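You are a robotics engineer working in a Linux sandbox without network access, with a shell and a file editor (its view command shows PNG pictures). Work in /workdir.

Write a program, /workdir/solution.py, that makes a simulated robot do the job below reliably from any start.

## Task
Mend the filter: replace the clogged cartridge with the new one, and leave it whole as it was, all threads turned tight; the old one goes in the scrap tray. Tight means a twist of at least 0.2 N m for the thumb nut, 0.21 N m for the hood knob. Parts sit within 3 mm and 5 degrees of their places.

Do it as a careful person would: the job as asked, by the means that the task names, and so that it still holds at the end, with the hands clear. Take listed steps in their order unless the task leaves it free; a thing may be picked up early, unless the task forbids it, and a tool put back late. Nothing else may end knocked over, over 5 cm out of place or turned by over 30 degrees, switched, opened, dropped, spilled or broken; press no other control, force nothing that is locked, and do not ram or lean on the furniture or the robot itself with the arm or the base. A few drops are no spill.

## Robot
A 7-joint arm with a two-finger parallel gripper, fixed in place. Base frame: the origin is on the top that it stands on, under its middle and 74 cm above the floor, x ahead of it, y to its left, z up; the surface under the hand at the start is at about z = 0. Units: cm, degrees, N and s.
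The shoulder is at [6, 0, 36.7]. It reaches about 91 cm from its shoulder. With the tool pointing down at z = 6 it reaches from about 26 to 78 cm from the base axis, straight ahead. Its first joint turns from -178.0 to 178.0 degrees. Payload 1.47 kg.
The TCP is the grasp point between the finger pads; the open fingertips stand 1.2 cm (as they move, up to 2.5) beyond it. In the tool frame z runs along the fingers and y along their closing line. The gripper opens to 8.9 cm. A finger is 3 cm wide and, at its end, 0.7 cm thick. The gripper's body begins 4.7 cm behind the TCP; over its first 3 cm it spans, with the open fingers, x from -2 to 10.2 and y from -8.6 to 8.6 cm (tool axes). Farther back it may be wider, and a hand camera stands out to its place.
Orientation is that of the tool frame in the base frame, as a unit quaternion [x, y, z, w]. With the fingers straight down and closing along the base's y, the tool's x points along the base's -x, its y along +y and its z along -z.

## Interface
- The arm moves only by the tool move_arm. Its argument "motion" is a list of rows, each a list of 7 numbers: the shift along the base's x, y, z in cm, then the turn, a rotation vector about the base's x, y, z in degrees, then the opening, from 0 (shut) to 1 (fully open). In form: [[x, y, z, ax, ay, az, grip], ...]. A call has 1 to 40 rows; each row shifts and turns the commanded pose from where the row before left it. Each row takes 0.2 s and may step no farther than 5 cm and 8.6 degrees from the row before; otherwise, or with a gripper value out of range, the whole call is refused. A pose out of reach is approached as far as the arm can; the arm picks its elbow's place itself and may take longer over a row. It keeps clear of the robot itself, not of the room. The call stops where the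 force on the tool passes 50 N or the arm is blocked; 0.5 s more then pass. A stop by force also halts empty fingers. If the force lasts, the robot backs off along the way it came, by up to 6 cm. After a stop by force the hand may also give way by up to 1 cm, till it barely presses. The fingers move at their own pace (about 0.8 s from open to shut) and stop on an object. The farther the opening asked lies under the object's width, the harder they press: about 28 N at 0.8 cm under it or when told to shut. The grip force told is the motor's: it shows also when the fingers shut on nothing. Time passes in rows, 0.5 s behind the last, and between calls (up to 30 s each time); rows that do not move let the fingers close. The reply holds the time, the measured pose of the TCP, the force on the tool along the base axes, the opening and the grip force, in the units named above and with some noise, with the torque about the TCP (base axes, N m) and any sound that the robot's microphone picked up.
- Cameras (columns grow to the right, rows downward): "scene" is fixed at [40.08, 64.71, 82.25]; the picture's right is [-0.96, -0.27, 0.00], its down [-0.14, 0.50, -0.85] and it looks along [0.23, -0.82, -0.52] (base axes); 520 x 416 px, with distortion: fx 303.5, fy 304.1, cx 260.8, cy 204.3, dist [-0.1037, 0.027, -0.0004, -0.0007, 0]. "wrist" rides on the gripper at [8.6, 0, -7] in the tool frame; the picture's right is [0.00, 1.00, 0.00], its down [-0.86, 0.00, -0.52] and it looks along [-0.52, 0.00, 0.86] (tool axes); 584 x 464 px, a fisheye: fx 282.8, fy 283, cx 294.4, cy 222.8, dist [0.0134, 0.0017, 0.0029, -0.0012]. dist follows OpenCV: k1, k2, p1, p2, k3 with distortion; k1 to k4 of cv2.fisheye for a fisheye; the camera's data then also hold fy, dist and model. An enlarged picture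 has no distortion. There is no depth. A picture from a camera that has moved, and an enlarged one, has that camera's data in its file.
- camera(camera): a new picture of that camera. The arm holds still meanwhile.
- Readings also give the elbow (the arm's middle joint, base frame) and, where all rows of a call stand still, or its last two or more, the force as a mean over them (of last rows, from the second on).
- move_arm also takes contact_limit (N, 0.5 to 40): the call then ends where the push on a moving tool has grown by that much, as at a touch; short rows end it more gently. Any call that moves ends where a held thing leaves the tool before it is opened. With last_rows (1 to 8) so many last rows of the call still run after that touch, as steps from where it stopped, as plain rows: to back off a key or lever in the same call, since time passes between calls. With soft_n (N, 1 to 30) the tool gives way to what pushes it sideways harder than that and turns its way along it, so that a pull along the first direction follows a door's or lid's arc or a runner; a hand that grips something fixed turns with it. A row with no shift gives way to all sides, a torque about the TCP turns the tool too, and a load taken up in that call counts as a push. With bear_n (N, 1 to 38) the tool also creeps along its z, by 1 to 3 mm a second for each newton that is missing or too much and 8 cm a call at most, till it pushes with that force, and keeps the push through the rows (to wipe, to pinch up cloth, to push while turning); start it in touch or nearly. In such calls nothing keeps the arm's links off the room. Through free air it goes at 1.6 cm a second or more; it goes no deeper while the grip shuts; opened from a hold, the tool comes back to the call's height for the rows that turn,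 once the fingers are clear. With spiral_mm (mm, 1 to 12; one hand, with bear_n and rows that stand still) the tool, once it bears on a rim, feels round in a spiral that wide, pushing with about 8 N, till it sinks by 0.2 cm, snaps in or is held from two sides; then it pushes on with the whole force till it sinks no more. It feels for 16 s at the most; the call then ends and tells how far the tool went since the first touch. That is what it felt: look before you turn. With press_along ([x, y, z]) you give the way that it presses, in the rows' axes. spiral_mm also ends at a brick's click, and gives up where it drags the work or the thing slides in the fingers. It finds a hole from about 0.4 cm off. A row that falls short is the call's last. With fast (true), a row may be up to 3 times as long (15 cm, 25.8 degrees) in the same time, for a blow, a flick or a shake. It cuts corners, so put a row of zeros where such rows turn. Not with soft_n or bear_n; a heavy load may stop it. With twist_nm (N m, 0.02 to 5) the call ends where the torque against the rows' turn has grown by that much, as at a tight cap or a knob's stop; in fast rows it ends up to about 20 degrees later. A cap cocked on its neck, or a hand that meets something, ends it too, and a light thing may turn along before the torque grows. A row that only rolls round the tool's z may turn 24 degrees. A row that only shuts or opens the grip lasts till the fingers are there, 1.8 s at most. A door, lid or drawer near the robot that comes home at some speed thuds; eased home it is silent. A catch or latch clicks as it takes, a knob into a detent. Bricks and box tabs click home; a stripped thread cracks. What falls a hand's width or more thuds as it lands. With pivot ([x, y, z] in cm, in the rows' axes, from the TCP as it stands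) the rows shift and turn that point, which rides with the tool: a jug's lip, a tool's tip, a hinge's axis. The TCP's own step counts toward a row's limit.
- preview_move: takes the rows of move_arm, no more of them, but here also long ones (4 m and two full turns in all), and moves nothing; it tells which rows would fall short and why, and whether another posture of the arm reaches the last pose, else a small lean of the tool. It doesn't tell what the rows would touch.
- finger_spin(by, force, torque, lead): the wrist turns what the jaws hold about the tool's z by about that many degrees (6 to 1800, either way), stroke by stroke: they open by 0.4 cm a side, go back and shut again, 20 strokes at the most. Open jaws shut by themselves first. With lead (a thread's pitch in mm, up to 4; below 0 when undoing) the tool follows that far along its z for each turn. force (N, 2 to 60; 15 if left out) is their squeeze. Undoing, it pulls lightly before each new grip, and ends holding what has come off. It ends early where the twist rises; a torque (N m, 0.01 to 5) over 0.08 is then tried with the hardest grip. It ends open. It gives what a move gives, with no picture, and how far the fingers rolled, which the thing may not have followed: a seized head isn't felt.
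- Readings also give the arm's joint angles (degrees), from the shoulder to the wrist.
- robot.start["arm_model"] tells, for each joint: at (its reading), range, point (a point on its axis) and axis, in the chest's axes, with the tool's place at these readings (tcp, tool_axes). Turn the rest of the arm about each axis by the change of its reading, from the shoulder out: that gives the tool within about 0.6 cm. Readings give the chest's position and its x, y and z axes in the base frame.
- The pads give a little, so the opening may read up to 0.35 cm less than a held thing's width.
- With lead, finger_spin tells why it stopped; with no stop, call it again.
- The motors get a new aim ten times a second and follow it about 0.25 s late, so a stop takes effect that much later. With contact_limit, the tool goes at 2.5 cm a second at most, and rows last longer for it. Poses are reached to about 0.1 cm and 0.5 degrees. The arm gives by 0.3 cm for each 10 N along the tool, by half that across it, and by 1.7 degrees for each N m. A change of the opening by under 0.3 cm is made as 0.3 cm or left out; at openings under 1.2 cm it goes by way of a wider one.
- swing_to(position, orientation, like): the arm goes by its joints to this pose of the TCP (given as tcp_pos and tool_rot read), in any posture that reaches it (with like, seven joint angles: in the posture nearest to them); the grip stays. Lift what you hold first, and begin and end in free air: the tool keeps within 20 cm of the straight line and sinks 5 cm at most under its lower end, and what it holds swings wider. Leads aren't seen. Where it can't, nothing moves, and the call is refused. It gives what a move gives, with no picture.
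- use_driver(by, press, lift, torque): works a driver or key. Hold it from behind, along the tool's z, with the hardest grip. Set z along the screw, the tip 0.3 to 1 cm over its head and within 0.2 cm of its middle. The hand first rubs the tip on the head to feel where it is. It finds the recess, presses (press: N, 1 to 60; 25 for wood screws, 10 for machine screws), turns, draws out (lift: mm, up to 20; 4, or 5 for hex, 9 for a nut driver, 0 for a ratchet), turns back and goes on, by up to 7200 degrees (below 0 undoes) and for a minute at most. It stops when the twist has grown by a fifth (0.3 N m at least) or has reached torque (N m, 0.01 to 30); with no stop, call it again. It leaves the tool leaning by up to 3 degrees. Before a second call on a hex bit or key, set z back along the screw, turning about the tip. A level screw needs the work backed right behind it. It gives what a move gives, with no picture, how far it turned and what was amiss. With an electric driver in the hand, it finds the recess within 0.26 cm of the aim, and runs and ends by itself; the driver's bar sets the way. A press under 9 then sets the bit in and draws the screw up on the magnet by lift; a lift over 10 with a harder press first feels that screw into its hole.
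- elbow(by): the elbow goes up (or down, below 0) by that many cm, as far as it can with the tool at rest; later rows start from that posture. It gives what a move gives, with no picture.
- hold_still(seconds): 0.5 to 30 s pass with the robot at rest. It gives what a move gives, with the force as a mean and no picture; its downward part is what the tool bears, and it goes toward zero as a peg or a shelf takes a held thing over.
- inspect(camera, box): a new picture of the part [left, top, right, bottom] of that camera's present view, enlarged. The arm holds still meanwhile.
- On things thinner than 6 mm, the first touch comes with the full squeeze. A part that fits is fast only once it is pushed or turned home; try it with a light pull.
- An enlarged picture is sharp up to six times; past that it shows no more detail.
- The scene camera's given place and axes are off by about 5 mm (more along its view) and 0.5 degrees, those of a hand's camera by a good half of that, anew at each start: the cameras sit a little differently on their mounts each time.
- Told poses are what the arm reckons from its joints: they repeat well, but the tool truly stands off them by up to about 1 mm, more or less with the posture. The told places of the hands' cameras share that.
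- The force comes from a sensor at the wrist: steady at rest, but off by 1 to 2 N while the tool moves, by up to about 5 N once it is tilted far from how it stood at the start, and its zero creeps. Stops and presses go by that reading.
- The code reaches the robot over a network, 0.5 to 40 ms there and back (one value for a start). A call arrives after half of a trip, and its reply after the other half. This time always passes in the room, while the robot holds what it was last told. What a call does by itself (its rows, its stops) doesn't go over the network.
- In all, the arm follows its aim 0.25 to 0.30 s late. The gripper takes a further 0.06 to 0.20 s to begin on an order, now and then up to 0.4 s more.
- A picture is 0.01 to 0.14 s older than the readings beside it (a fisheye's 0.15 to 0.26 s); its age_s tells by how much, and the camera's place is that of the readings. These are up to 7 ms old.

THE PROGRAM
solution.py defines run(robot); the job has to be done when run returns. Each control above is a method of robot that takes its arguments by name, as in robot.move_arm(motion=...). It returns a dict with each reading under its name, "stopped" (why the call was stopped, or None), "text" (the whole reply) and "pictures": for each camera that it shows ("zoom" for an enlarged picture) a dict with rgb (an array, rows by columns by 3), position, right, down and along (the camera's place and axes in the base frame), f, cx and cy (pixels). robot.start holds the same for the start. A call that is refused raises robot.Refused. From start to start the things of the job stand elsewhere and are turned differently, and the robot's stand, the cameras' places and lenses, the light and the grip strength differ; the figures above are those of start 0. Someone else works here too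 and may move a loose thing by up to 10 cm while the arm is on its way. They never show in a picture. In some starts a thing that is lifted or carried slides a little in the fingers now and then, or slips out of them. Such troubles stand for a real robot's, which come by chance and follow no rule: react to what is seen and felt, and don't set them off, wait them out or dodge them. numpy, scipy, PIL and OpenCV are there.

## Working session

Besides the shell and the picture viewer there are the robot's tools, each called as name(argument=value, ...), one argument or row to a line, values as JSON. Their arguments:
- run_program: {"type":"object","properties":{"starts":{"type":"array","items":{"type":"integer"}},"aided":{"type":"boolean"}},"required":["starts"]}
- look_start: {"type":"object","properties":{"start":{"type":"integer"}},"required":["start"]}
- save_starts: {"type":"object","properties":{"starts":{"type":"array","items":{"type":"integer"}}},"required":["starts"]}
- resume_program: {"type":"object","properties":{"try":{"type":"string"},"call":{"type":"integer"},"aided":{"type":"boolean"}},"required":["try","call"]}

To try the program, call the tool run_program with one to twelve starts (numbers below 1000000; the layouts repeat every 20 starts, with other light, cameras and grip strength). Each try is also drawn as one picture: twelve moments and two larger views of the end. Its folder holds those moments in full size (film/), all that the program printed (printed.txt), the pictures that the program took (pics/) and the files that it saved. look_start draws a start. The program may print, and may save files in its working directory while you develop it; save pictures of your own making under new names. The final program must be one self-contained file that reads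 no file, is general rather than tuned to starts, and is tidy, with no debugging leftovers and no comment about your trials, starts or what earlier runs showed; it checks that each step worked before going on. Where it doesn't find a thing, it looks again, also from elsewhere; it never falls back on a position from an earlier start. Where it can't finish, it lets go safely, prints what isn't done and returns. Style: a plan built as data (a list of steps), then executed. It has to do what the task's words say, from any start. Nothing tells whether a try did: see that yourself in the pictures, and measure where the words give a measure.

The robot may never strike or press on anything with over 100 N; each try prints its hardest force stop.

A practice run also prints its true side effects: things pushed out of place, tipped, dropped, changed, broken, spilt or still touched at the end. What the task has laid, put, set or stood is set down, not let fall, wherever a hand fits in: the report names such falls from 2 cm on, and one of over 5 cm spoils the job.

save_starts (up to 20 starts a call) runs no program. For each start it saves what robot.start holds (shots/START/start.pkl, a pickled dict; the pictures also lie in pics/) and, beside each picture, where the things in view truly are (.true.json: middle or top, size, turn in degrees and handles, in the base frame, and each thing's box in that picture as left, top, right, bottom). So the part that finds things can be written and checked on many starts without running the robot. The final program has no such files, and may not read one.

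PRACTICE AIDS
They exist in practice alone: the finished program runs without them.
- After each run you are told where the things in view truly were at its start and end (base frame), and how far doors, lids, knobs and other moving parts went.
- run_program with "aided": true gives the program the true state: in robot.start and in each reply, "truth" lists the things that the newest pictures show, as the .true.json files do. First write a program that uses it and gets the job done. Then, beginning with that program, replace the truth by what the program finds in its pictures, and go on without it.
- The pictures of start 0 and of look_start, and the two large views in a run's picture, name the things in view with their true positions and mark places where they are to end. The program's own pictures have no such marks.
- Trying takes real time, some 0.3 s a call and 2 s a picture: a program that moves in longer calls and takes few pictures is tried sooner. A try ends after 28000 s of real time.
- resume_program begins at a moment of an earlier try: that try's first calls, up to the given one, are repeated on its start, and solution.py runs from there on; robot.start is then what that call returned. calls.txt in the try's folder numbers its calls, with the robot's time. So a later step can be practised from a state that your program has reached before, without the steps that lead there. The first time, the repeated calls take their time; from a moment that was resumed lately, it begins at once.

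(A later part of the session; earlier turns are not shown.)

```bash
cd /workdir; cat src/s3.py src/s4.py
```

```text
# ---------------------------------------------------------------- shapes

@dataclass(frozen=True)
class Pose:
    """Where a part is: its middle, and its axis from foot to top."""
    part: Part
    middle: np.ndarray
    axis: np.ndarray

    @classmethod
    def standing(cls, part, foot):
        return cls(part, foot + UP * part.height / 2, UP)

    @property
    def foot(self):
        return self.middle - self.axis * self.part.height / 2

    @property
    def top(self):
        return self.middle + self.axis * self.part.height / 2

    @property
    def waist(self):
        """The middle of the widest drum."""
        _, low, high = max(self.part.drums)
        return self.foot + self.axis * (low + high) / 2

    @property
    def upright(self):
        return lean(self.axis) < 6

    @property
    def flipped(self):
        return Pose(self.part, self.middle, -self.axis)

    @property
    def sag(self):
        """How far the lowest point lies under the middle."""
        return self.extent(-UP)

    def extent(self, direction):
        """How far the part reaches from its middle in a direction."""
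        along, across = self.axis @ direction, np.linalg.norm(np.cross(self.axis, direction))
        ends = [(radius, z) for radius, *both in self.part.drums for z in both] + list(self.part.rings)
        return max(radius * across + (z - self.part.height / 2) * along for radius, z in ends)

    def same_as(self, other):
        return np.linalg.norm(self.middle - other.middle) < 0.25 and self.axis @ other.axis > 0.98

    def moved(self, shift, turn=(0, 0, 0), pivot=None):
        rotation = Rotation.from_rotvec(turn)
        pivot = self.middle if pivot is None else pivot
        return Pose(self.part, pivot + shift + rotation.apply(self.middle - pivot), rotation.apply(self.axis))


def outline(pose, view, spacing=0.2):
    """Points of a part's visible edges, with the edges' normals in the picture."""
    part, to_eye = pose.part, view.pos - pose.foot
    rise = to_eye @ pose.axis
    level = to_eye - rise * pose.axis
    away = max(np.linalg.norm(level), 1e-6)
    points, tangents = [], []

    def circle(radius, z, limit):
        angles = np.linspace(-limit, limit, int(2 * limit * radius / min(spacing, radius / 3.5)) + 1, endpoint=False)
        c, s = np.cos(angles), np.sin(angles)
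        points.append(np.stack([radius * c, radius * s, z + 0 * c], axis=1))
        tangents.append(np.stack([-s, c, 0 * c], axis=1))

    for radius, low, high in part.drums:
        limit = np.arccos(min(1.0, radius / away))
        circle(radius, low, np.pi if rise < low else limit)
        circle(radius, high, np.pi if rise > high else limit)
        z = np.arange(low + spacing, high - spacing / 2, 1.5 * spacing)
        for angle in (-limit, limit) if limit > 0.3 else ():
            points.append(np.stack([radius * np.cos(angle) + 0 * z, radius * np.sin(angle) + 0 * z, z], axis=1))
            tangents.append(np.tile(UP, (len(z), 1)))
    for radius, z in part.rings:
        circle(radius, z, np.pi)
    points, tangents = np.concatenate(points), np.concatenate(tangents)
    sight = points[:, None] + unit([away, 0, rise] - points)[:, None] * np.arange(0.05, 4, 0.1)[:, None]
    off, z = np.hypot(sight[..., 0], sight[..., 1]), sight[..., 2]
    covered = sum((off < radius - 0.03) & (z > low + 0.01) & (z < high - 0.01) for radius, low, high in part.drums)
    frame = np.array([level / away, np.cross(pose.axis, level / away), pose.axis])
    points, tangents = pose.foot + points @ frame, tangents @ frame
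    seen = ~covered.any(axis=1) & view.shows(points)
    along = unit(view.project(points + 0.02 * tangents) - view.project(points))
    return points[seen], along[seen, ::-1] * [1, -1]


class Edges:
    """The colour gradients of a picture, at a blur given in pixels."""

    def __init__(self, view, blur=1.5):
        self.view = view
        tone = cv2.GaussianBlur(np.log(view.rgb.astype(np.float32) + 20), (0, 0), blur)
        gx, gy = (cv2.Sobel(tone, cv2.CV_32F, *d, ksize=1) * blur / 2 for d in ((1, 0), (0, 1)))
        self.tensor = np.dstack([(gx * gx).mean(axis=2), (gx * gy).mean(axis=2), (gy * gy).mean(axis=2)])

    def across(self, pixels, normal):
        """How much stronger the gradient is along a normal than at right angles to it."""
        xx, xy, yy = np.moveaxis(sample(self.tensor, pixels), -1, 0)
        nx, ny = normal[..., 0], normal[..., 1]
        along = np.maximum(xx * nx * nx + 2 * xy * nx * ny + yy * ny * ny, 0)
        return np.sqrt(along) - 1.5 * np.sqrt(np.maximum(xx + yy - along, 0))

    def slide(self, pose, shifts):
        """How well the outline matches at the best of the given shifts of a pose, and the pose there."""
        points, normals = outline(pose, self.view, 0.3)
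        if len(points) < 15:
            return -1.0, pose
        pixels = self.view.project(shifts[:, None] + points)
        score = (np.tanh(self.across(pixels, normals) / 0.03) * self.view.inside(pixels)).mean(axis=1)
        return float(score.max()), pose.moved(shifts[score.argmax()])

    def nearest(self, pose, width):
        """The outline's points and normals, the edge pixel found near each, and how sure that is."""
        points, normals = outline(pose, self.view)
        if len(points) < 15:
            return np.zeros((0, 3)), np.zeros((0, 2)), np.zeros((0, 2)), np.zeros(0)
        pixels = self.view.project(points)
        steps = np.linspace(-1, 1, 31) * max(width * self.view.scale(pose.middle), 3.0)
        strength = self.across(pixels[:, None] + steps[:, None] * normals[:, None], normals[:, None])
        peak = np.zeros(strength.shape, bool)
        peak[:, 1:-1] = (strength[:, 1:-1] >= strength[:, :-2]) & (strength[:, 1:-1] >= strength[:, 2:])
        rated = np.sqrt(np.maximum(strength, 0)) * peak * np.exp(-(steps / steps[-1]) ** 2)
        pick = rated.argmax(axis=1)
        sure = np.clip(strength[np.arange(len(pick)), pick] / 0.02, 0, 1) * (rated.max(axis=1) > 0)
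        return points, normals, pixels + steps[pick, None] * normals, sure


def snap(pose, edges, shifts, turns=()):
    """Moves a pose along and about the given directions till its outline lies on the pictures' edges.

    Returns the pose, the share of the outline that found an edge, and the number of its points."""
    freedom = np.array([[*d, 0, 0, 0] for d in shifts] + [[0, 0, 0, *d] for d in turns], float)
    for width in (0.22, 0.14, 0.08, 0.05):
        found = [(each.view, *each.nearest(pose, width)) for each in edges]
        sure = np.concatenate([match[-1] for match in found])
        if len(sure) < 20:
            return pose, 0.0, 0

        def misses(amounts):
            shift, turn = np.split(amounts @ freedom, 2)
            turn = Rotation.from_rotvec(turn).as_matrix().T
            return np.concatenate([
                ((view.project(pose.middle + shift + (points - pose.middle) @ turn) - goal) * normals).sum(axis=1)
                / view.scale(pose.middle) for view, points, normals, goal, _ in found])

        best = least_squares(lambda amounts: np.r_[misses(amounts) * sure, 0.03 * amounts], np.zeros(len(freedom)),
                             loss="cauchy", f_scale=width / 3, max_nfev=12).x
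        share = float(np.mean((np.abs(misses(best)) < 0.045) * np.minimum(2 * sure, 1)))
        pose = pose.moved(*np.split(best @ freedom, 2))
    return pose, share, len(sure)


def fit_shifted(pose, view, directions, reach, turns=()):
    """Finds a part that may be shifted in one or two directions from a pose. Returns as snap does."""
    ticks = np.arange(-reach, reach + 0.01, 0.1)
    shifts = np.stack(np.meshgrid(*[ticks] * len(directions)), axis=-1).reshape(-1, len(directions)) @ directions
    pose = Edges(view, max(1.5, 0.06 * view.scale(pose.middle))).slide(pose, shifts)[1]
    return snap(pose, [Edges(view)], directions, turns)


def recognise(part, guess, views, ground):
    """The likeliest pose of a part that lies any way up near a guessed middle, and how well it matches."""
    coarse = [Edges(view, (0.05 + 0.02 * part.size) * view.scale(guess)) for view in views]
    fine = [Edges(view) for view in views]

    def best_of(poses, reach, step, count):
        shifts, rated = level_grid(np.zeros(3), reach, step).reshape(-1, 3), []
        for pose in poses:
            scores, seen = zip(*[edges.slide(pose, shifts @ edges.view.axes) for edges in coarse])
            middle, miss = crossing([view.pos for view in views], [each.middle for each in seen])
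            rated.append((sum(scores) - 0.3 * miss, Pose(part, middle, pose.axis)))
        return [pose for _, pose in sorted(rated, key=lambda pair: -pair[0])[:count]]

    def match(pose, pictures):
        return np.mean([edges.slide(pose, np.zeros((1, 3)))[0] for edges in pictures])

    def length(pose):
        return sum(len(outline(pose, view, 0.3)[0]) for view in views)

    def rating(pose):
        """A pose counts for more the more edges it explains, and for less if it does not rest on the ground."""
        afloat = pose.middle[2] - pose.sag - ground
        unlikely = 1.5 * max(-0.2 - afloat, 0) + np.clip(afloat - 0.1, 0, 0.15) + 0.03 * (abs(pose.axis[2]) < 0.999)
        return (match(pose, fine) + 0.7 * match(pose, coarse) - 0.5) * length(pose) / usual - unlikely

    fits = []
    for tilt, sides, count in zip(range(0, 181, 30), (1, 18, 24, 48, 24, 18, 1), (1, 2, 2, 3, 2, 2, 1)):
        axes = np.cos(np.radians(tilt)) * UP + np.sin(np.radians(tilt)) * towards(np.arange(sides) * 360 / sides)
        for pose in best_of([Pose(part, guess, axis) for axis in axes], 1.3 + 0.45 * part.size,
                            0.08 + 0.03 * part.size, count):
            turns = level_grid(np.zeros(3), 0.18 * (tilt % 90 > 0), 0.09).reshape(-1, 3)[:, :2] @ square_to(pose.axis)
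            fits += best_of([pose.moved(0, turn) for turn in turns], 0.5, 0.1, 1)
    fits = [snap(pose, fine, np.eye(3))[0] for pose in fits]
    fits += [snap(pose, fine, np.eye(3), square_to(pose.axis))[0] for pose in fits]
    waist = max(fits, key=lambda pose: match(pose, fine)).waist
    for axis in (UP, -UP):
        flat = Pose(part, waist, axis)
        fits.append(snap(flat.moved(waist - flat.waist), fine, np.eye(3))[0])
    usual = 1 + np.median([length(pose) for pose in fits])
    pose = max(fits, key=rating)
    return pose, match(pose, fine)


def vents(view, top, normal=UP, reach=2.0):
    """The ring of twelve vents on the hood's top, near a guessed middle.

    Returns the ring's middle in that plane, the vents' pixels and angles, and the ring's turn; or None."""
    scale = view.scale(top)
    blue = cv2.GaussianBlur(view.rgb[..., 2].astype(np.float32), (0, 0), max(1.0, 0.03 * scale))
    size = 2 * int(0.33 * scale) + 1
    ground = cv2.morphologyEx(blue, cv2.MORPH_CLOSE, np.ones((size, size), np.uint8))
    dark = 1 - blue / np.maximum(ground, 1)
    labels, _ = ndimage.label(dark > 0.22)
    facing = abs(np.dot(unit(top - view.pos), normal))
    pixels = []
    for i, box in enumerate(ndimage.find_objects(labels), 1):
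        blob = labels[box] == i
        area = blob.sum() / scale ** 2 / facing
        if 0.04 < area < 0.25 and max(blob.shape) < 0.62 * scale and blob.mean() > 0.55:
            row, col = ndimage.center_of_mass((np.minimum(dark[box], 0.4) - 0.2) * blob)
            pixels.append([box[1].start + col, box[0].start + row])
    if len(pixels) < 5:
        return None
    pixels = np.array(pixels)
    plane = square_to(normal)
    middles = level_grid(np.zeros(3), reach, 0.07).reshape(-1, 3)[:, :2]
    offsets = (view.on_plane(pixels, top, normal) - top) @ plane.T - middles[:, None]
    angles = np.arctan2(offsets[..., 1], offsets[..., 0])
    votes = np.exp(-((np.linalg.norm(offsets, axis=-1) - VENT_RING) / 0.2) ** 2)
    pattern = (votes * np.exp(12j * angles)).sum(axis=1)
    best = np.argmax(np.abs(pattern))
    turn, angles = np.degrees(np.angle(pattern[best])) / 12, np.degrees(angles[best])
    misfit = wrap(angles - turn, 30)
    keep = (votes[best] > 0.2) & (np.abs(misfit) < 7)
    if keep.sum() < 5:
        return None
    return top + middles[best] @ plane, pixels[keep], (angles - misfit)[keep], turn


def fit_vents(pose, view, shifts, turns=(), reach=1.0):
    """Moves the hood's top along and about the given directions till its vents match; or None.

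    Returns the pose and the turn of the vents' ring."""
    ring = vents(view, pose.top, pose.axis, reach)
    if ring is None or len(ring[1]) < 6:
        return None
    _, pixels, angles, turn = ring
    freedom = np.array([[*d, 0, 0, 0] for d in shifts] + [[0, 0, 0, *d] for d in turns], float)

    def misses(amounts):
        new = pose.moved(*np.split(amounts[1:] @ freedom, 2), pose.top)
        dots = VENT_RING * towards(angles + amounts[0])[:, :2] @ square_to(new.axis)
        return (view.project(new.top + dots) - pixels).ravel() / view.scale(pose.top)

    best = least_squares(misses, np.zeros(1 + len(freedom)), loss="soft_l1", f_scale=0.02)
    if np.median(np.abs(best.fun)) > 0.04:
        return None
    return pose.moved(*np.split(best.x[1:] @ freedom, 2), pose.top), turn + best.x[0]


def calibrate(sightings, guess):
    """The hand camera's mount, the filter's axis and the vents' turn, from views of the vents; or None."""
    first = sightings[0][1][3]

    def misses(x):
        out = []
        for view, (_, pixels, angles, _) in sightings:
            view.set_mount(x[:6])
            around = first + x[8] + np.round((angles - first) / 30) * 30
            dots = at_height(x[6:8], HOOD_TOP) + VENT_RING * towards(around)
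            out.append((view.project(dots) - pixels).ravel() / view.scale(guess))
        return np.concatenate(out + [x[:3] * 0.02, x[3:6]])

    best = least_squares(misses, np.r_[np.zeros(6), guess[:2], 0], x_scale=[0.1] * 3 + [0.005] * 3 + [0.1, 0.1, 1],
                         loss="soft_l1", f_scale=0.01)
    if np.median(np.abs(best.fun)) > 0.03 or np.linalg.norm(best.x[:3]) > 1.5:
        return None
    return best.x[:6], at_height(best.x[6:8], 0), first + best.x[8]


def label_band(views, foot):
    """How white the seated hood's side is at each whole degree round it, and how well that was seen."""
    around = towards(np.arange(360.0))
    band = foot + HOOD.radius * around[:, None] + np.linspace(2.6, 4.6, 9)[:, None] * UP
    white, weight = 0, 0
    for view in views:
        seen = np.clip(around @ unit((view.pos - foot) * [1, 1, 0]) - 0.4, 0, 1) * view.shows(band).all(axis=1)
        warmth = view.read(tones(view), band)[..., 1]
        blue = np.median(view.read(tones(view), foot + HOOD.height * UP + 1.9 * around)[:, 1])
        white, weight = white + seen * (warmth > blue + 0.45).mean(axis=1), weight + seen
    return white / np.maximum(weight, 1e-6), weight


def label_turn(before, after, turn):
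    """Of the twelve turns that the vents allow, the one by which the label has gone round."""
    def mismatch(candidate):
        white, weight = (np.roll(values, -int(round(candidate))) for values in after)
        both = np.minimum(weight, before[1])
        return (both * (white - before[0]) ** 2).sum() / max(both.sum(), 1e-6) + 1e-5 * abs(candidate)
    return min((wrap(turn + 30 * k) for k in range(12)), key=mismatch)


def has_colour(view, pose, bench):
    """Whether a part's own colour shows where it is thought to be."""
    part = pose.part
    ring = towards(np.arange(0, 360, 20.0))[:, :2] @ square_to(pose.axis)
    points = np.concatenate([pose.foot + pose.axis * z + share * radius * ring for radius, low, high in part.drums
                             for z in np.linspace(low, high, 10)[1:-1] for share in (0.5, 0.8)])
    points = points[view.shows(points)]
    if len(points) < 8:
        return False
    light, warmth, green = (view.read(tones(view), points) - bench - part.tone).T
    if abs(part.tone[1]) > 0.5:
        return np.mean((abs(warmth) < 0.5) & (abs(green) < 0.2)) > 0.3
    return np.mean((abs(warmth) < 0.25) & (abs(green) < 0.2) & (light * part.tone[0] > -0.36)) > 0.45


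# ---------------------------------------------------------------- free room

def hand_points(opening):
    """Points on the fingers, the gripper and the camera, in the tool's axes."""
    half, tip = opening / 2, finger_reach(opening)
    points = [[x, side * (half + out), z] for side in (-1, 1) for x in (-1.5, 0, 1.5)
              for out, z in ((-0.4, tip), (0.8, tip), (1.3, tip - 1.5), (2.6, tip - 2.8), (4.2, tip - 5))]
    points += [[x, y, -4.7] for x in (-2, 0, 2.5) for y in np.linspace(-1, 1, 7) * (half + 4.2)]
    points += [[x, y, -4.7] for x in (5, 8, 11) for y in (-2.5, 0, 2.5)]
    return np.concatenate([points, 5.6 * towards(np.arange(0, 360, 30.0)) - 8.3 * UP])


def hand_sag(pitch, opening):
    """How far the hand's lowest point lies under the TCP."""
    return -tool_turn(0, pitch).apply(hand_points(opening))[:, 2].min()


def arm_line(tcp, tool):
    """Points along the middle of the wrist and the forearm, with the elbow up."""
    down = tool.apply(UP)
    flange = tcp - HAND_LENGTH * down
    to_elbow = at_height(0.45 * flange, 52) - flange
    wrist = flange + WRIST_OFFSET * unit(to_elbow - (to_elbow @ down) * down)
    return np.concatenate([flange + np.outer([12, 6, 0], down), wrist + np.outer([0, 7, 14], unit(to_elbow))])


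class Room:
    """The space round the filter, carved free wherever a picture shows bare bench behind it."""
    REACH = 45
    HANGING = 13  # above this height only what stands on something counts

    def __init__(self, middle):
        self.middle = at_height(middle, 0)
        self.voxels = level_grid(self.middle, self.REACH, 1)[:, :, None] + np.arange(30)[:, None] * UP
        self.unseen = np.ones(self.voxels.shape[:3], bool)
        self.distance = None

    def carve(self, view):
        pixels = view.project(self.voxels)
        bench = sample(bare_bench(view, self.middle).astype(np.float32), pixels) > 0.5
        red = sample(likeness(bench_tones(view, self.middle), TRAY_TONE), pixels) > 0.5
        self.free(view.inside(pixels) & (bench | red & (self.voxels[..., 2] > TRAY_RIM)))

    def free(self, voxels):
        self.unseen &= ~voxels
        self.distance = None

    def gaps(self, points):
        """How far points are from whatever may stand there; below 0 inside it."""
        if self.distance is None:
            solid = self.unseen.copy()
            solid[..., self.HANGING:] = np.logical_and.accumulate(solid[..., self.HANGING - 4:], axis=2)[..., 4:]
            self.distance = ndimage.distance_transform_edt(~solid) - ndimage.distance_transform_edt(solid) + solid
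        index = np.moveaxis(points - self.voxels[0, 0, 0], -1, 0)
        return ndimage.map_coordinates(self.distance, index, order=1, mode="nearest")
```

```bash
cd /workdir; cat src/s5.py src/s6.py
```

```text
# ---------------------------------------------------------------- the arm

class Arm:
    """The robot's controls, in terms of place, heading, pitch and the gap between the fingers."""

    def __init__(self, robot):
        self.robot, self.reading = robot, robot.start
        self.level, self.mount = 0.0, None
        self.gap, self.load = FULL_OPENING, None
        self.heading, self.pitch = bearing(self.tool.apply([1, 0, 0])), 0.0
        self.aim, self.turn = self.tcp, self.tool
        self.first_view = self.look()

    @property
    def tcp(self):
        return np.array(self.reading["tcp_pos"], float) - self.level * UP

    @property
    def tool(self):
        return Rotation.from_quat(self.reading["tool_rot"])

    @property
    def twist(self):
        return self.reading["wrist_torque"][2]

    def set_level(self, rise):
        """Counts heights from a bench that lies so much higher than thought."""
        self.level += rise
        self.aim = self.aim - rise * UP

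    def swing(self, to, heading):
        """Goes to a place in free air and takes the posture with the elbow up."""
        azimuth = bearing(to)
        try:
            self.reading = self.robot.swing_to(position=(to + self.level * UP).tolist(),
                                               orientation=tool_turn(heading).as_quat().tolist(),
                                               like=[azimuth, 0, 0, 120, 0, 60, azimuth - heading])
        except self.robot.Refused:
            self.go(to, heading)
        self.aim, self.turn, self.heading, self.pitch = to, tool_turn(heading), heading, 0.0
        if self.reading["stopped"]:
            self.aim, self.turn = self.tcp, self.tool
            raise Trouble("the arm was stopped on its way")

    def relax(self, limit=50):
        """Brings the elbow back up if the third joint has wandered past a limit, or the arm is stretched out."""
        joints = self.reading["joint angles"]
        if abs(joints[2]) > limit or joints[3] < 28:
            self.rise(SURVEY)
            self.go(pitch=0.0)
            self.swing(within_reach(self.aim), self.heading)
            self.check_load()

    def rows(self, to, heading, pitch, step):
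        shift, roll, nod = to - self.aim, heading - self.heading, pitch - self.pitch
        only_rolls = np.linalg.norm(shift) < abs(roll) / 1000 and pitch == self.pitch == 0
        count = max(1, int(np.ceil(max(np.linalg.norm(shift) / step, np.hypot(roll, nod) / (23 if only_rolls else 8)))))
        turns = [self.turn] + [tool_turn(self.heading + roll * k / count, self.pitch + nod * k / count)
                               for k in range(count + 1)]
        spins = [(after * before.inv()).as_rotvec(degrees=True) for before, after in zip(turns, turns[1:])]
        straighten = [[0, 0, 0, *spins[0]]] if np.linalg.norm(spins[0]) > 0.05 else []
        return straighten + [[*(shift / count), *spin] for spin in spins[1:]]

    def motion(self, rows):
        return [[float(value) for value in (*row, np.clip(self.gap / FULL_OPENING, 0, 1))] for row in rows]

    def send(self, rows, **limits):
        """Runs rows of shifts and turns. Returns why they fell short, if they did."""
        motion = self.motion(rows)
        for first in range(0, len(motion), 40):
            self.reading = self.robot.move_arm(motion=motion[first:first + 40], **limits)
            if self.reading["stopped"] or "out of reach" in self.reading["text"]:
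                return self.reading["stopped"] or "out of reach"
        return None

    def goal(self, to, heading, pitch):
        """Place, heading and pitch, each as it is now unless given."""
        return (self.aim if to is None else np.array(to, float), self.heading if heading is None else heading,
                self.pitch if pitch is None else pitch)

    def move(self, to=None, heading=None, pitch=None, gap=None, step=3.5, rest=0, **limits):
        """Moves in a straight line. Returns whether a limit ended the move early."""
        to, heading, pitch = self.goal(to, heading, pitch)
        self.gap = self.gap if gap is None else gap
        stopped = self.send(self.rows(to, heading, pitch, step) + [[0] * 6] * rest, **limits)
        if not stopped:
            self.aim, self.turn, self.heading, self.pitch = to, tool_turn(heading, pitch), heading, pitch
        elif "row's line" in stopped:
            way = unit(to - self.aim)
            self.aim = self.aim + way * np.dot(self.tcp - self.aim, way)
            self.turn = tool_turn(self.heading, self.pitch)
        else:
            self.take_over((self.heading + heading) / 2)
        self.check_load()
        return bool(stopped)

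    def take_over(self, near_heading):
        """Goes on from the measured pose, as the robot does after a stop."""
        self.aim, self.turn = self.tcp, self.tool
        ahead = self.tool.apply([1, 0, 0])
        self.heading = near_heading + wrap(bearing(ahead) - near_heading)
        pitch = 90 - lean(ahead)
        self.pitch = pitch if abs(pitch) > 3 else 0.0

    def check_load(self):
        lost = "left the tool" in (self.reading["stopped"] or "") or self.reading["finger_force"] < 4
        if self.load and lost:
            self.load = None
            raise Slipped

    def go(self, to=None, heading=None, pitch=None, gap=None, step=3.5, rest=0):
        """Moves through free air, and goes on by touch if stopped. After rows of rest it makes up what it missed by."""
        goal = self.goal(to, heading, pitch)
        self.move(*goal, gap, step, rest)
        if self.reading["stopped"]:
            self.move(*goal, step=0.5, contact_limit=8)
        if self.reading["stopped"]:
            raise Trouble("the arm was stopped on its way")
        for tolerance in (0.06, 0.1) if rest else ():
            if np.linalg.norm(self.tcp - self.aim) > tolerance:
                place, self.aim = self.aim, self.tcp
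                self.move(place, rest=rest)

    def reaches(self, to, heading, pitch):
        """Whether the arm could go over a place, tilt the hand there and come down."""
        over = within_reach(at_height(to, self.aim[2]))
        nod = (tool_turn(heading, pitch) * tool_turn(heading, self.pitch).inv()).as_rotvec(degrees=True)
        rows = [[*(over - self.aim), 0, 0, heading - self.heading], [0, 0, 0, *nod], [*(to - over), 0, 0, 0]]
        return "short" not in self.robot.preview_move(motion=self.motion(rows))["text"]

    def rise(self, z):
        """Goes up to a height; far out, it draws in once it is well over the bench."""
        if self.aim[2] < z - 0.05:
            top = at_height(self.aim, z)
            if apart(top, within_reach(top)) > 0.3:
                self.go(at_height(top, np.clip(self.aim[2], min(z, OVER_ROD), z)))
                top = top if self.pitch else within_reach(top)
            self.go(top)

    def bear(self, force, spiral=None):
        """Presses along the fingers; with a spiral, feels round for the way in."""
        self.send([[0] * 6] * 3, bear_n=force, **({"spiral_mm": spiral} if spiral else {}))
        self.take_over(self.heading)
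        self.check_load()

    def grip(self, width, hard=False):
        """Shuts the fingers on something. Returns whether it has that width."""
        self.move(gap=0.0 if hard else width - 0.3)
        return self.reading["finger_force"] > 4 and -0.55 < self.reading["opening"] - width < 0.2

    def clasp(self, width):
        """Shuts the fingers on something that may turn between them. Returns whether it is at most so wide."""
        self.move(gap=0.0)
        found = self.reading["opening"]
        return 1 < found < width + 0.15 and self.grip(found + 0.1)

    def release(self, gap):
        self.load = None
        self.move(gap=min(gap, FULL_OPENING))

    def release_moving(self, gap, shift):
        """Opens the fingers in the middle of a steady move."""
        rows = [[*(shift / 6), 0, 0, 0]] * 3
        holding = self.motion(rows)
        self.load, self.gap = None, gap
        self.reading = self.robot.move_arm(motion=holding + self.motion(rows))
        self.take_over(self.heading)

    def wait(self, seconds):
        self.reading = self.robot.hold_still(seconds=seconds)

    def view(self, picture):
        return View(picture, self.level, (self.tcp, self.tool, self.reading["opening"]), self.mount)

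    def look(self):
        return self.view(self.robot.camera(camera="wrist")["pictures"]["wrist"])

    def look_from_afar(self):
        return View(self.robot.camera(camera="scene")["pictures"]["scene"], self.level)

    def zoom(self, point, radius):
        """An enlarged view of the hand camera round a point."""
        first = self.first_view
        same = first.tcp + (first.tool * self.tool.inv()).apply(point - self.tcp)
        size = np.array(first.rgb.shape[1::-1])
        half = np.clip(radius * first.scale(same), 49, size[1] / 2 - 1)
        middle = np.clip(first.project(same), half, size - half)
        box = [int(value) for value in (*(middle - half), *(middle + half))]
        return self.view(self.robot.inspect(camera="wrist", box=box)["pictures"]["zoom"])


# ---------------------------------------------------------------- the workplace

@dataclass(frozen=True)
class Grasp:
    """A way to take a part, and what it is good for: to "use" the part, to "turn" it over or just to "move" it."""
    tcp: np.ndarray
    heading: float
    width: float
    purpose: str = "use"
    pitch: float = 0.0
    turn: float = 0.0   # about the closing line

    @property
    def opening(self):
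        return min(self.width + 1.2, FULL_OPENING)

    def likeness(self, other):
        return np.exp(-(np.linalg.norm(self.tcp - other.tcp) / 1.5) ** 2 - ((self.pitch - other.pitch) / 15) ** 2
                      - (wrap(self.heading - other.heading, 180) / 25) ** 2)


def headings(place):
    """The headings that the wrist allows over a place."""
    return bearing(place) + np.arange(-150, 151, 10.0)


def kept_clear(tcp, pose, heading, pitch, width):
    """A place of the TCP, drawn back along the fingers till the hand stays over what the part rests on."""
    down = tool_turn(heading, pitch).apply(UP)
    lowest = pose.middle[2] - pose.sag + 0.15 + hand_sag(pitch, width)
    return tcp + down * max(lowest - tcp[2], 0) / down[2]


def turning_grasps(pose):
    """Grasps round a fallen part's waist, with the hand tilted against the turn."""
    tilt, width, azimuth = lean(pose.axis), 2 * pose.part.radius, bearing(pose.middle)
    turn = tilt if tilt < 140 or pose.part is DISC else tilt - 100
    pitch = -float(np.clip(turn - 70, 0, 33))
    for heading in headings(pose.middle) if tilt > 168 else [azimuth + wrap(bearing(pose.axis) - azimuth)]:
        ahead, _, down = tool_turn(heading, pitch).as_matrix().T
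        tcp = kept_clear(pose.waist - 1.2 * down + (0.5 if tilt < 110 else 0) * ahead, pose, heading, pitch, width)
        if abs(heading - azimuth) <= 150:
            yield Grasp(tcp, heading, width, "turn", pitch, turn)


def moving_grasps(pose):
    """Grasps that only take a part out of a corner, each with a penalty for its awkwardness."""
    for heading, pitch in product(headings(pose.middle), (0.0, 35.0)):
        _, side, down = tool_turn(heading, pitch).as_matrix().T
        left, right, endwise = pose.extent(side), pose.extent(-side), abs(side @ pose.axis)
        width, middle = left + right, at_height(pose.middle + side * (left - right) / 2, pose.waist[2])
        if width > FULL_OPENING - 1.2:
            continue
        for depth, offset in product((1.3, 0.3) + ((-0.6,) if endwise > 0.9 else ()), (-1, 0, 1)):
            tcp = middle + offset * towards(heading) - down * (finger_reach(width) - depth)
            penalty = 10 + 30 * endwise * np.sqrt(1 - endwise ** 2) + 6 * abs(offset) + 4 * (1.3 - depth) + pitch / 5
            yield penalty, Grasp(kept_clear(tcp, pose, heading, pitch, width), heading, width, "move", pitch)


def righting_grasps(pose):
    """The turning grasps toward either end that a part can stand on."""
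    ends = [pose, pose.flipped] if pose.part in (OLD, NEW) and lean(pose.axis) > 60 else [pose]
    return [grasp for end in ends for grasp in turning_grasps(end)]


def grasps(pose):
    """The ways to take a loose part, each with a penalty."""
    part = pose.part
    if pose.upright:
        best = [(-10, Grasp(pose.foot + part.hold * UP, heading, part.width)) for heading in headings(pose.middle)]
    else:
        best = [(0, grasp) for grasp in righting_grasps(pose)]
    return best + list(moving_grasps(pose))


class Bench:
    """What is known of the things on the bench, and where the hand has room among them."""

    def __init__(self, axis):
        self.axis, self.room = axis, Room(axis)
        self.stack = [OLD, DISC, NUT, HOOD, KNOB]
        self.loose = {}
        self.tray = None
        self.tone = None

    def note(self, view):
        self.room.carve(view)
        points = bench_points(view, self.axis)
        if view.tool is not None and len(points) > 200:
            self.tone = np.median(view.read(tones(view), points), axis=0)

    def unmap_known(self):
        """Takes the filter, the tray and the loose parts out of the map of unknown things."""
        voxels = self.room.voxels
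        self.room.free((self.gaps(voxels, None) < 1.2) | (self.tray_margin(voxels) > 0) & (voxels[..., 2] < 6))

    def on_rod(self, pose):
        return apart(pose.middle, self.axis) < 0.7 and lean(pose.axis) < 15 and pose.foot[2] < ROD_TOP + 0.2

    def tray_margin(self, points):
        """How far inside the tray's rim points are."""
        middle, half, angle = self.tray
        local = (points - middle) @ towards(np.array([angle, angle + 90.0])).T
        return (half - np.abs(local)).min(axis=-1)

    def in_tray(self, part):
        pose = self.loose.get(part)
        return pose is not None and self.tray_margin(pose.middle) > part.radius - 0.5 and pose.middle[2] < TRAY_RIM + 1

    def floor(self, point):
        return TRAY_FLOOR if self.tray_margin(point) > 0 else 0.0

    def gaps(self, points, skip):
        """How far points are from the filter, the tray's rim and the loose parts other than one."""
        solids = [(self.axis, 5.2, 0.8), (self.axis, 3.4, 3.8), (self.axis, 0.4, ROD_TOP)]
        solids += [(self.axis, part.radius, part.seat + part.height) for part in self.stack if part is not skip]
        for part, pose in self.loose.items():
            if part is not skip:
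                spread = part.radius if lean(pose.axis) < 20 else np.hypot(part.radius, part.height / 2)
                solids.append((pose.middle, spread, pose.middle[2] + pose.sag))
        z = points[..., 2]
        offsets = [(apart(points, middle) - radius, z - top) for middle, radius, top in solids]
        offsets.append((np.abs(self.tray_margin(points)) - 0.4, z - TRAY_RIM))
        return np.min([np.hypot(np.maximum(out, 0), np.maximum(over, 0)) + np.minimum(np.maximum(out, over), 0)
                       for out, over in offsets], axis=0)

    def crowding(self, tcp, heading, opening, skip, pitch=0.0):
        """0 where the hand has ample room and the wrist is at ease; over 10 where it may well touch something."""
        tool = tool_turn(heading, pitch)
        points = tcp + tool.apply(hand_points(opening))
        known = np.maximum(1.5 - self.gaps(points, skip), 0) ** 3
        unknown = np.maximum(2.0 - self.room.gaps(points), 0) ** 3
        line = arm_line(tcp, tool)
        forearm = np.maximum(7.5 - self.gaps(line, skip), 0) ** 2 + 0.3 * np.maximum(8 - self.room.gaps(line), 0) ** 2
        roll, stretch = abs(heading - bearing(tcp)), max(np.linalg.norm(line[3] - SHOULDER) - STRETCH, 0)
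        return 4 * known.sum() + 0.3 * unknown.sum() + forearm.sum() + (roll / 110) ** 4 + 50 * stretch ** 2

    def screening(self, middle, heading, part):
        """How much stands between a part and the camera of a hand above it."""
        sight = middle + np.arange(2, 14)[:, None] * unit(8.6 * towards(heading) + 15 * UP)
        return (np.maximum(part.radius - self.gaps(sight, part), 0) ** 2).sum()

    def best_heading(self, tcp, opening, part, liked):
        """The heading with most room for the hand and a free view of the part in it."""
        middle = tcp - (part.hold - part.height / 2) * UP
        return min(headings(tcp), key=lambda h: self.crowding(tcp, h, opening, part) + abs(h - liked) / 300
                   + 3 * self.screening(middle, h, part))

    def viewing_heading(self, middle, part, liked, avoided):
        """The heading with the freest view of a part from above, well apart from the avoided ones."""
        above = middle + (part.height / 2 + HOVER) * UP
        allowed = [h for h in headings(middle) if all(abs(wrap(h - other)) > 65 for other in avoided)]
        return min(allowed, key=lambda h: min(self.crowding(above, h, FULL_OPENING, None), 20) + abs(h - liked) / 300
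                   + 3 * self.screening(middle, h, part))

    def cramp(self, grasp, part):
        return self.crowding(grasp.tcp, grasp.heading, grasp.opening, part, grasp.pitch)

    def ranked_grasps(self, pose, liked, failed):
        """The ways to take a loose part that have room: the best first, and those like one that has failed last."""
        ways = [(penalty + self.cramp(grasp, pose.part) + 40 * sum(map(grasp.likeness, failed))
                 + abs(grasp.heading - liked) / 300, grasp) for penalty, grasp in grasps(pose)]
        return [grasp for cost, grasp in sorted(ways, key=lambda way: way[0]) if cost < 300]

    def supports(self, pose):
        """Whether a part can be at rest in a pose: on the ground, or on or against the filter."""
        lowest = pose.middle[2] - pose.sag
        return lowest > -0.35 and (lowest < 0.8 or apart(pose.middle, self.axis) < 6 + pose.part.radius)

    def free_spots(self, part, view, near, far):
        """Places round the filter where a view shows bare bench for a part, each with a rating of its room."""
        spots = (self.axis + np.arange(near, far, 1.5)[:, None, None] * towards(np.arange(0, 360, 10.0))).reshape(-1, 3)
        spots = spots[np.abs(apart(spots, BASE) - 51) < 20]
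        patch = level_grid(np.zeros(3), part.radius + 2.5, 0.5).reshape(-1, 3)
        patch = spots[:, None] + patch[apart(patch, np.zeros(3)) <= part.radius + 2.5]
        bare = view.read(bare_bench(view, self.axis).astype(np.float32), patch) * view.shows(patch)
        spots = spots[bare.mean(axis=1) > 0.985]
        cost = 0.15 * apart(spots, self.axis) + 0.1 * np.maximum(9 - self.room.gaps(spots + 8 * UP), 0) ** 2
        cost += 0.3 * np.maximum(self.tray_margin(spots) + 4 + part.radius, 0) ** 2
        for other, pose in self.loose.items():
            if other is not part:
                wanted = 11.0 if HOOD in (part, other) else 8.0
                cost += 0.5 * np.maximum(wanted - apart(spots, pose.middle), 0) ** 2
                way = self.axis + np.linspace(0, 1, 12)[:, None, None] * (spots - self.axis)
                cost += 0.3 * np.maximum(part.radius + other.radius + 1 - apart(way, pose.middle).min(axis=0), 0) ** 2
        return [(cost[i], spots[i]) for i in np.argsort(cost)]

    def parking(self, part, view, liked):
        """A place and a heading to set a part down with, or None."""
        options, opening = [], part.width + 1.6
        for cost, spot in self.free_spots(part, view, 10.5, 24)[:12]:
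            tcp = spot + part.hold * UP
            heading = self.best_heading(tcp, opening, part, liked)
            options.append((cost + self.crowding(tcp, heading, opening, part), spot, heading))
        return min(options, key=lambda option: option[0])[1:] if options else None

    def tilted_places(self, held, view, height, pitch, opening):
        """Places of the TCP and headings for setting down a part that is held askew, the roomiest first.

        held is its pose from the TCP at heading 0. A part that will not stand yet needs room for the next grasp.
        Far from the base, a steeply tilted hand keeps the last joint off its end."""
        part, options = held.part, []
        spots = [(cost + max(60 - apart(spot, BASE), 0) * (pitch > 40) + 2 * max(10 - self.headroom(spot[None])[0], 0),
                  at_height(spot, height)) for cost, spot in self.free_spots(part, view, 12, 28)]
        for cost, tcp in sorted(spots, key=lambda spot: spot[0])[:120]:
            for heading in bearing(tcp) + np.array([-100, -80, -60, 60, 80, 100] + [-30, 0, 30] * (pitch < 20)):
                hand = 2 * self.crowding(tcp, heading, opening, part, pitch)
                if cost + hand < 25:
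                    left = held.moved(tcp, np.radians(heading) * UP, BASE)
                    then = [self.cramp(grasp, part) for grasp in righting_grasps(left)] if lean(left.axis) > 45 else [0]
                    options.append((cost + hand + 2 * min(then + [20]), tcp, heading))
        return [option[1:] for option in sorted(options, key=lambda option: option[0])]

    def headroom(self, points):
        """How far places are from the wall and other tall things."""
        return self.room.gaps(points * [1, 1, 0] + 25 * UP)

    def plausible(self, part, points, tried):
        """From 0 to 1, whether a part's middle can be at these points; less so where it was looked for in vain."""
        z, from_axis = points[..., 2], apart(points, self.axis)
        resting = (z < part.size + 1.5) + 0.7 * (from_axis < 4 + part.radius)
        in_the_open = self.room.gaps(points * [1, 1, 0] + 9 * UP) > 0.5
        rating = np.minimum(resting, 1) * np.where(in_the_open | (from_axis < 8), 1, 0.25) * (1 - 0.01 * z)
        taken = [(pose.middle, other.radius + 0.5) for other, pose in self.loose.items() if other is not part]
        for middle, radius in taken + [(guess, 2.5) for guess in tried]:
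            rating *= np.where(apart(points, middle) < radius, 0.3, 1)
        in_reach = (apart(points, BASE) > REACH[0] - 8) & (apart(points, BASE) < REACH[1] + 12)
        return rating * in_reach * (self.headroom(points) > 2)
```

```bash
cd /workdir; sed -n 1,340p src/s7.py
```

```text
# ---------------------------------------------------------------- the job

class Job:
    """The steps of the repair."""

    def __init__(self, robot):
        self.arm = Arm(robot)
        self.bench = None
        self.vent_turn = self.label = self.taken_from = None
        self.early = 0.0

    @property
    def axis(self):
        return self.bench.axis

    @property
    def azimuth(self):
        return bearing(self.axis)

    # ------------------------------------------------ getting to know the place

    def find_filter(self):
        arm = self.arm
        views = [arm.look_from_afar(), arm.first_view]
        for azimuth in (0, -40, 40, -80, 80, None):
            for guess in hood_guesses(views):
                top = self.hood_below(guess)
                if top is not None and self.measure_filter(top):
                    self.bench.note(View(views[0].picture, arm.level))
                    return
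            if azimuth is not None:
                arm.rise(SURVEY + 2)
                arm.swing(50 * towards(azimuth) + 40 * UP, azimuth)
                arm.go(rest=2)
                views = [arm.look_from_afar(), arm.look()]
        raise Trouble("the filter was not found")

    def hood_below(self, guess):
        """The middle of the hood's top, seen from high over a guessed place; or None."""
        arm = self.arm
        arm.rise(SURVEY + 2)
        arm.swing(within_reach(at_height(guess, SURVEY + 2)), bearing(guess))
        arm.go(gap=FULL_OPENING, rest=2)
        ring = vents(arm.zoom(guess, 7.5), guess, reach=4.5)
        return ring[0] if ring and len(ring[1]) >= 7 else None

    def measure_filter(self, top):
        """Feels the knob's height, then measures the hand camera's mount and the filter's axis on the vents."""
        arm, azimuth = self.arm, bearing(top)
        touch = KNOB.seat + KNOB.height + finger_reach(0)
        arm.go(at_height(top, touch + 3), gap=0.0)
        if not arm.move(at_height(top, touch - 2), step=0.2, contact_limit=3):
            return False
        arm.set_level(arm.tcp[2] - touch + 0.03)
        arm.rise(HOOD_TOP + HOVER)
        sightings = []
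        for roll, over in ((0, HOVER), (100, HOVER), (50, 4.5), (20, 14), (-50, 4.5), (-100, HOVER)):
            arm.go(heading=azimuth + roll, gap=FULL_OPENING)
            arm.go(top + over * UP, rest=2)
            view = arm.zoom(top, 4)
            ring = vents(view, top)
            if ring:
                sightings.append((view, ring))
        result = calibrate(sightings, top) if len(sightings) >= 4 else None
        if result:
            arm.mount, axis, self.vent_turn = result
            self.bench = Bench(axis)
        return bool(result)

    def circle(self, middle):
        """Takes the camera round a place, high up, and pauses on three sides of it."""
        arm, azimuth = self.arm, bearing(middle)
        middle = towards(azimuth) * np.clip(apart(middle, BASE), 34, 66)
        arm.rise(SURVEY)
        arm.relax()
        for roll in sorted((-110, 0, 110), reverse=bool(arm.heading > azimuth)):
            place = within_reach(at_height(middle + 5 * towards(azimuth + roll), SURVEY))
            arm.go(place, azimuth + roll, 0.0, FULL_OPENING, rest=2)
            yield

    def overview(self):
        view = self.arm.look()
        self.bench.note(view)
        return view

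    def label_view(self):
        return self.arm.zoom(at_height(self.axis, 9), 6)

    def survey(self):
        """Maps the bench, finds the tray and the new cartridge, and notes how the hood's label faces."""
        wide, close = zip(*[(self.overview(), self.label_view()) for _ in self.circle(self.axis)])
        self.label = label_band(close, at_height(self.axis, HOOD.seat))
        self.find_tray(wide)
        self.search(NEW, self.axis, wide)
        self.bench.unmap_known()

    def surroundings(self, middle):
        """The middles of the areas to look over for something that was last near a place."""
        yield middle
        if apart(self.axis, middle) > 8:
            yield self.axis
        for place in self.axis + 20 * towards(self.azimuth + np.array([90, -90, 0, 180])):
            if self.bench.headroom(place[None])[0] > 8:
                yield place

    def find_tray(self, views):
        tray = tray_outline(views, self.axis)
        for middle in self.surroundings(self.axis):
            tray = tray or tray_outline([self.overview() for _ in self.circle(middle)], middle)
        if not tray:
            raise Trouble("the scrap tray was not found")
        self.bench.tray = tray

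    # ------------------------------------------------ finding parts

    def travel(self, to, heading, gap=None):
        """Goes over everything to a place and down to it. Returns whether the way down was free."""
        arm = self.arm
        if apart(arm.aim, to) > 1.5 or abs(arm.heading - heading) > 5 or arm.pitch:
            way = zip(np.linspace(arm.aim, to, 8), np.linspace(arm.heading, heading, 8))
            narrow = any(self.bench.crowding(at_height(p, TRAVEL), h, FULL_OPENING, None) > 15 for p, h in way)
            z = max(SURVEY if narrow else TRAVEL, to[2])
            arm.rise(z)
            arm.relax()
            arm.go(within_reach(at_height(to, np.clip(arm.aim[2], z, z + 4))), heading, 0.0, gap)
        if to[2] < min(arm.aim[2] - 1, TRAVEL - 2) and arm.move(to, heading, gap=gap, step=0.5, contact_limit=6):
            arm.rise(TRAVEL)
            return False
        arm.go(to, heading, gap=gap, rest=2)
        return True

    def over_filter(self, z, heading=None, gap=None):
        if heading is None:
            heading = self.azimuth + np.clip(self.arm.heading - self.azimuth, -90, 90)
        if not self.travel(at_height(self.axis, z), heading, gap):
            raise Trouble("something is in the way over the filter")

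    def hover(self, place, heading, opening):
        """Brings the hand to a place, or as near above it as there is room."""
        place = within_reach(place)
        while place[2] < SURVEY and self.bench.crowding(place, heading, opening, None) > 8:
            place = within_reach(place + 2 * UP)
        self.travel(place, heading, opening)
        self.arm.go(rest=1)

    def close_view(self, part, middle, heading, lowest=0.0):
        """An enlarged view of a place from above it."""
        place = middle + (part.height / 2 + HOVER) * UP
        place += max(lowest - place[2], 0) * (UP + 0.3 * towards(heading))
        self.hover(place, heading, min(part.width + 2, FULL_OPENING))
        return self.arm.zoom(middle, 1.3 * part.size + 2.2)

    def seen_standing(self, part, guess):
        """The part's pose, if it is seen standing near a place with the hand turned as it would grip there."""
        pose = Pose.standing(part, at_height(guess, self.bench.floor(guess)))
        heading = self.bench.best_heading(pose.foot + part.hold * UP, part.width + 1.6, part, self.arm.heading)
        view = self.close_view(part, pose.middle, heading)
        if part is HOOD:
            found = fit_vents(pose, view, LEVEL, reach=2.0)
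            return found and found[0]
        pose, share, _ = fit_shifted(pose, view, LEVEL, 1.5)
        if part.drums[1:] and fit_shifted(pose.flipped, view, LEVEL, 1.0)[1] > share:
            return None
        return pose if share > 0.7 and has_colour(view, pose, self.bench.tone) else None

    def seen_anyhow(self, part, guess, lowest=0.0):
        """The part's pose, if views from two sides show it near a guessed middle, whichever way up."""
        arm, bench, before = self.arm, self.bench, None
        sure = 0.45 if part is HOOD else 0.58
        for attempt in range(3):
            views = []
            for anew in (attempt, True):
                heading = bench.viewing_heading(guess, part, arm.heading, [arm.heading] if anew else [])
                views.append(self.close_view(part, guess, heading, lowest))
            pose, match = recognise(part, guess, views, bench.floor(guess))
            if match < sure - 0.22 or not any(has_colour(view, pose, bench.tone) for view in views):
                return None
            needed = sure - (0.14 if before and pose.same_as(before) else 0.03 * attempt)
            if match > needed and bench.supports(pose) and np.linalg.norm(pose.middle - guess) < 2:
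                return self.right_way_round(pose)
            before = pose
            if pose.middle[2] > 0 and np.linalg.norm(pose.middle - guess) < 3 + part.size:
                guess = pose.middle
        return None

    def right_way_round(self, pose):
        """Tells the ends of a plain drum apart: the hood's top has the vents, and a cartridge's ends are alike."""
        if pose.part.drums[1:]:
            return pose
        pose = pose.flipped if pose.axis[2] < 0 else pose
        if pose.part is not HOOD:
            return pose
        for end in (pose, pose.flipped):
            if lean(end.axis) > 120:
                return end
            place = at_height(end.top + 6 * end.axis, end.middle[2] + end.sag + HOVER)
            roll = np.clip(wrap(bearing(end.axis) - bearing(place)), -150, 150)
            self.hover(place, self.arm.heading if end.upright else bearing(place) + roll, FULL_OPENING)
            found = fit_vents(end, self.arm.zoom(end.top, 4.5), np.eye(3))
            if found:
                return found[0] if end.upright else end
        return pose

    def seen_on_rod(self, part):
        """The part's pose if it is on the rod, at whatever height."""
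        self.over_filter(max(part.seat + part.height + HOVER, ROD_TOP + 4), gap=FULL_OPENING)
        middle = (part.seat + ROD_TOP) / 2 if part.height < 3 else part.seat + 0.8
        pose = Pose.standing(part, at_height(self.axis, middle))
        view = self.arm.zoom(pose.top, part.radius + 2.4)
        pose, share, _ = fit_shifted(pose, view, UP[None], middle - part.seat + 0.3)
        if part is HOOD:
            found = fit_vents(pose, view, UP[None], LEVEL)
            return found and found[0]
        pose, share, _ = snap(pose, [Edges(view)], np.eye(3))
        return pose if share > 0.62 and has_colour(view, pose, self.bench.tone) and self.bench.on_rod(pose) else None

    def search(self, part, near, views=None):
        """Looks for a loose part, first round a place and then farther off, and notes where it is."""
        bench, tried = self.bench, []
        bench.loose.pop(part, None)
        for middle in self.surroundings(near):
            views = views or [self.overview() for _ in self.circle(middle)]
            for guess in colour_spots(views, part, middle, lambda points: bench.plausible(part, points, tried)):
                pose = self.seen_anyhow(part, guess, TRAVEL)
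                if pose:
                    bench.loose[part] = pose
                    return pose
                tried.append(guess)
            views = None
        raise Trouble(f"the {part.name} was not found")

    def locate(self, part):
        """Looks at a loose part where it was last seen, and searches if it is gone."""
        bench = self.bench
        for _ in range(2):
            last = bench.loose[part]
            stood = last.upright and abs(last.foot[2] - bench.floor(last.foot)) < 0.4
            pose = stood and self.seen_standing(part, last.middle) or self.seen_anyhow(part, last.middle)
            bench.loose[part] = pose or self.search(part, last.middle)
            if pose:
                break
        return bench.loose[part]

    def recover(self, part):
        """Finds a part that has slipped out of the fingers."""
        arm, bench = self.arm, self.bench
        print(f"The {part.name} slipped out of the fingers; looking for it.")
        last = arm.tcp
        arm.wait(2)
        arm.rise(TRAVEL)
        if part in bench.stack:
            bench.stack.remove(part)
        pose = apart(last, self.axis) < 3 and self.seen_on_rod(part) or self.search(part, last)
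        if bench.on_rod(pose):
            bench.loose.pop(part, None)
            bench.stack.append(part)

    # ------------------------------------------------ taking hold

    def reach_for(self, part, grasp, hard=False):
        """Lowers the open fingers round a part and shuts them. Returns whether they hold it."""
        arm = self.arm
        above = at_height(grasp.tcp, TRAVEL if grasp.pitch else min(arm.aim[2], TRAVEL))
        if not self.travel(within_reach(above) if grasp.pitch else above, grasp.heading, grasp.opening):
            return False
        if grasp.pitch:
            arm.go(pitch=grasp.pitch)
            arm.go(above, rest=2)
        arm.move(grasp.tcp, step=0.5, contact_limit=5)
        down = arm.tcp[2] < grasp.tcp[2] + 0.35
        if down and (arm.clasp(grasp.width) if grasp.purpose == "move" else arm.grip(grasp.width, hard)):
            arm.load, self.taken_from = part, grasp
            return True
        arm.release(grasp.opening)
        arm.rise(above[2])
        return False

    def grip_on_rod(self, part, heading, hard=False):
        """Takes hold of the top part of the filter. Returns the height of its foot."""
        for _ in range(3):
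            self.over_filter(max(part.seat + part.height + HOVER, ROD_TOP + 4), heading, FULL_OPENING)
            pose = self.seen_on_rod(part)
            if pose:
                foot = part.seat if pose.foot[2] < part.seat + 0.25 else pose.foot[2]
                if self.reach_for(part, Grasp(at_height(self.axis, foot + part.hold), heading, part.width), hard):
                    return foot
            heading -= 25 * np.sign(heading - self.azimuth + 1e-6)
        raise Trouble(f"the {part.name} could not be gripped on the filter")

    def wind_back(self, part, heading, hard=False):
        """Lets go of a part on its thread, turns the hand back and grips again."""
        arm = self.arm
        arm.release(part.width + 1.0)
        arm.go(heading=heading)
        arm.load = part if arm.grip(part.width, hard) else None
        if not arm.load:
            raise Slipped

    def unscrew(self, part):
        """Undoes a part by half turns, until a light pull lifts it."""
        arm = self.arm
        foot = self.grip_on_rod(part, self.azimuth - 90, hard=True)
        for stroke in range(26):
            foot = min(foot + part.pitch / 2, ROD_TOP)
            tcp = at_height(self.axis, foot + part.hold)
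            arm.move(tcp, self.azimuth + 90)
            if foot > part.seat + 0.42:
                arm.grip(part.width)
                if not arm.move(tcp + 0.7 * UP, step=0.12, contact_limit=5):
                    return
                arm.move(tcp)
            self.wind_back(part, self.azimuth - 90, hard=stroke % 14 == 0)
        raise Trouble(f"the {part.name} does not come off")

    def fetch(self, part, heading):
        """Ends with the part upright in the fingers and lifted clear, wherever it was."""
        arm, bench = self.arm, self.bench
        if part in bench.stack:
            if part.pitch:
                self.unscrew(part)
            else:
                self.grip_on_rod(part, heading)
            if arm.move(at_height(self.axis, part.carry), step=0.5, contact_limit=15):
                raise Trouble(f"the {part.name} is stuck on the rod")
            bench.stack.remove(part)
            return
        failed = []
        for _ in range(12):
            pose = self.locate(part)
            grasp = next((grasp for grasp in bench.ranked_grasps(pose, arm.heading, failed)
                          if not grasp.pitch or arm.reaches(grasp.tcp, grasp.heading, grasp.pitch)), None)
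            if grasp is None:
                break
            if not self.reach_for(part, grasp):
                failed.append(grasp)
                continue
            del bench.loose[part]
            arm.rise(part.carry)
            if grasp.purpose == "use":
                return
```

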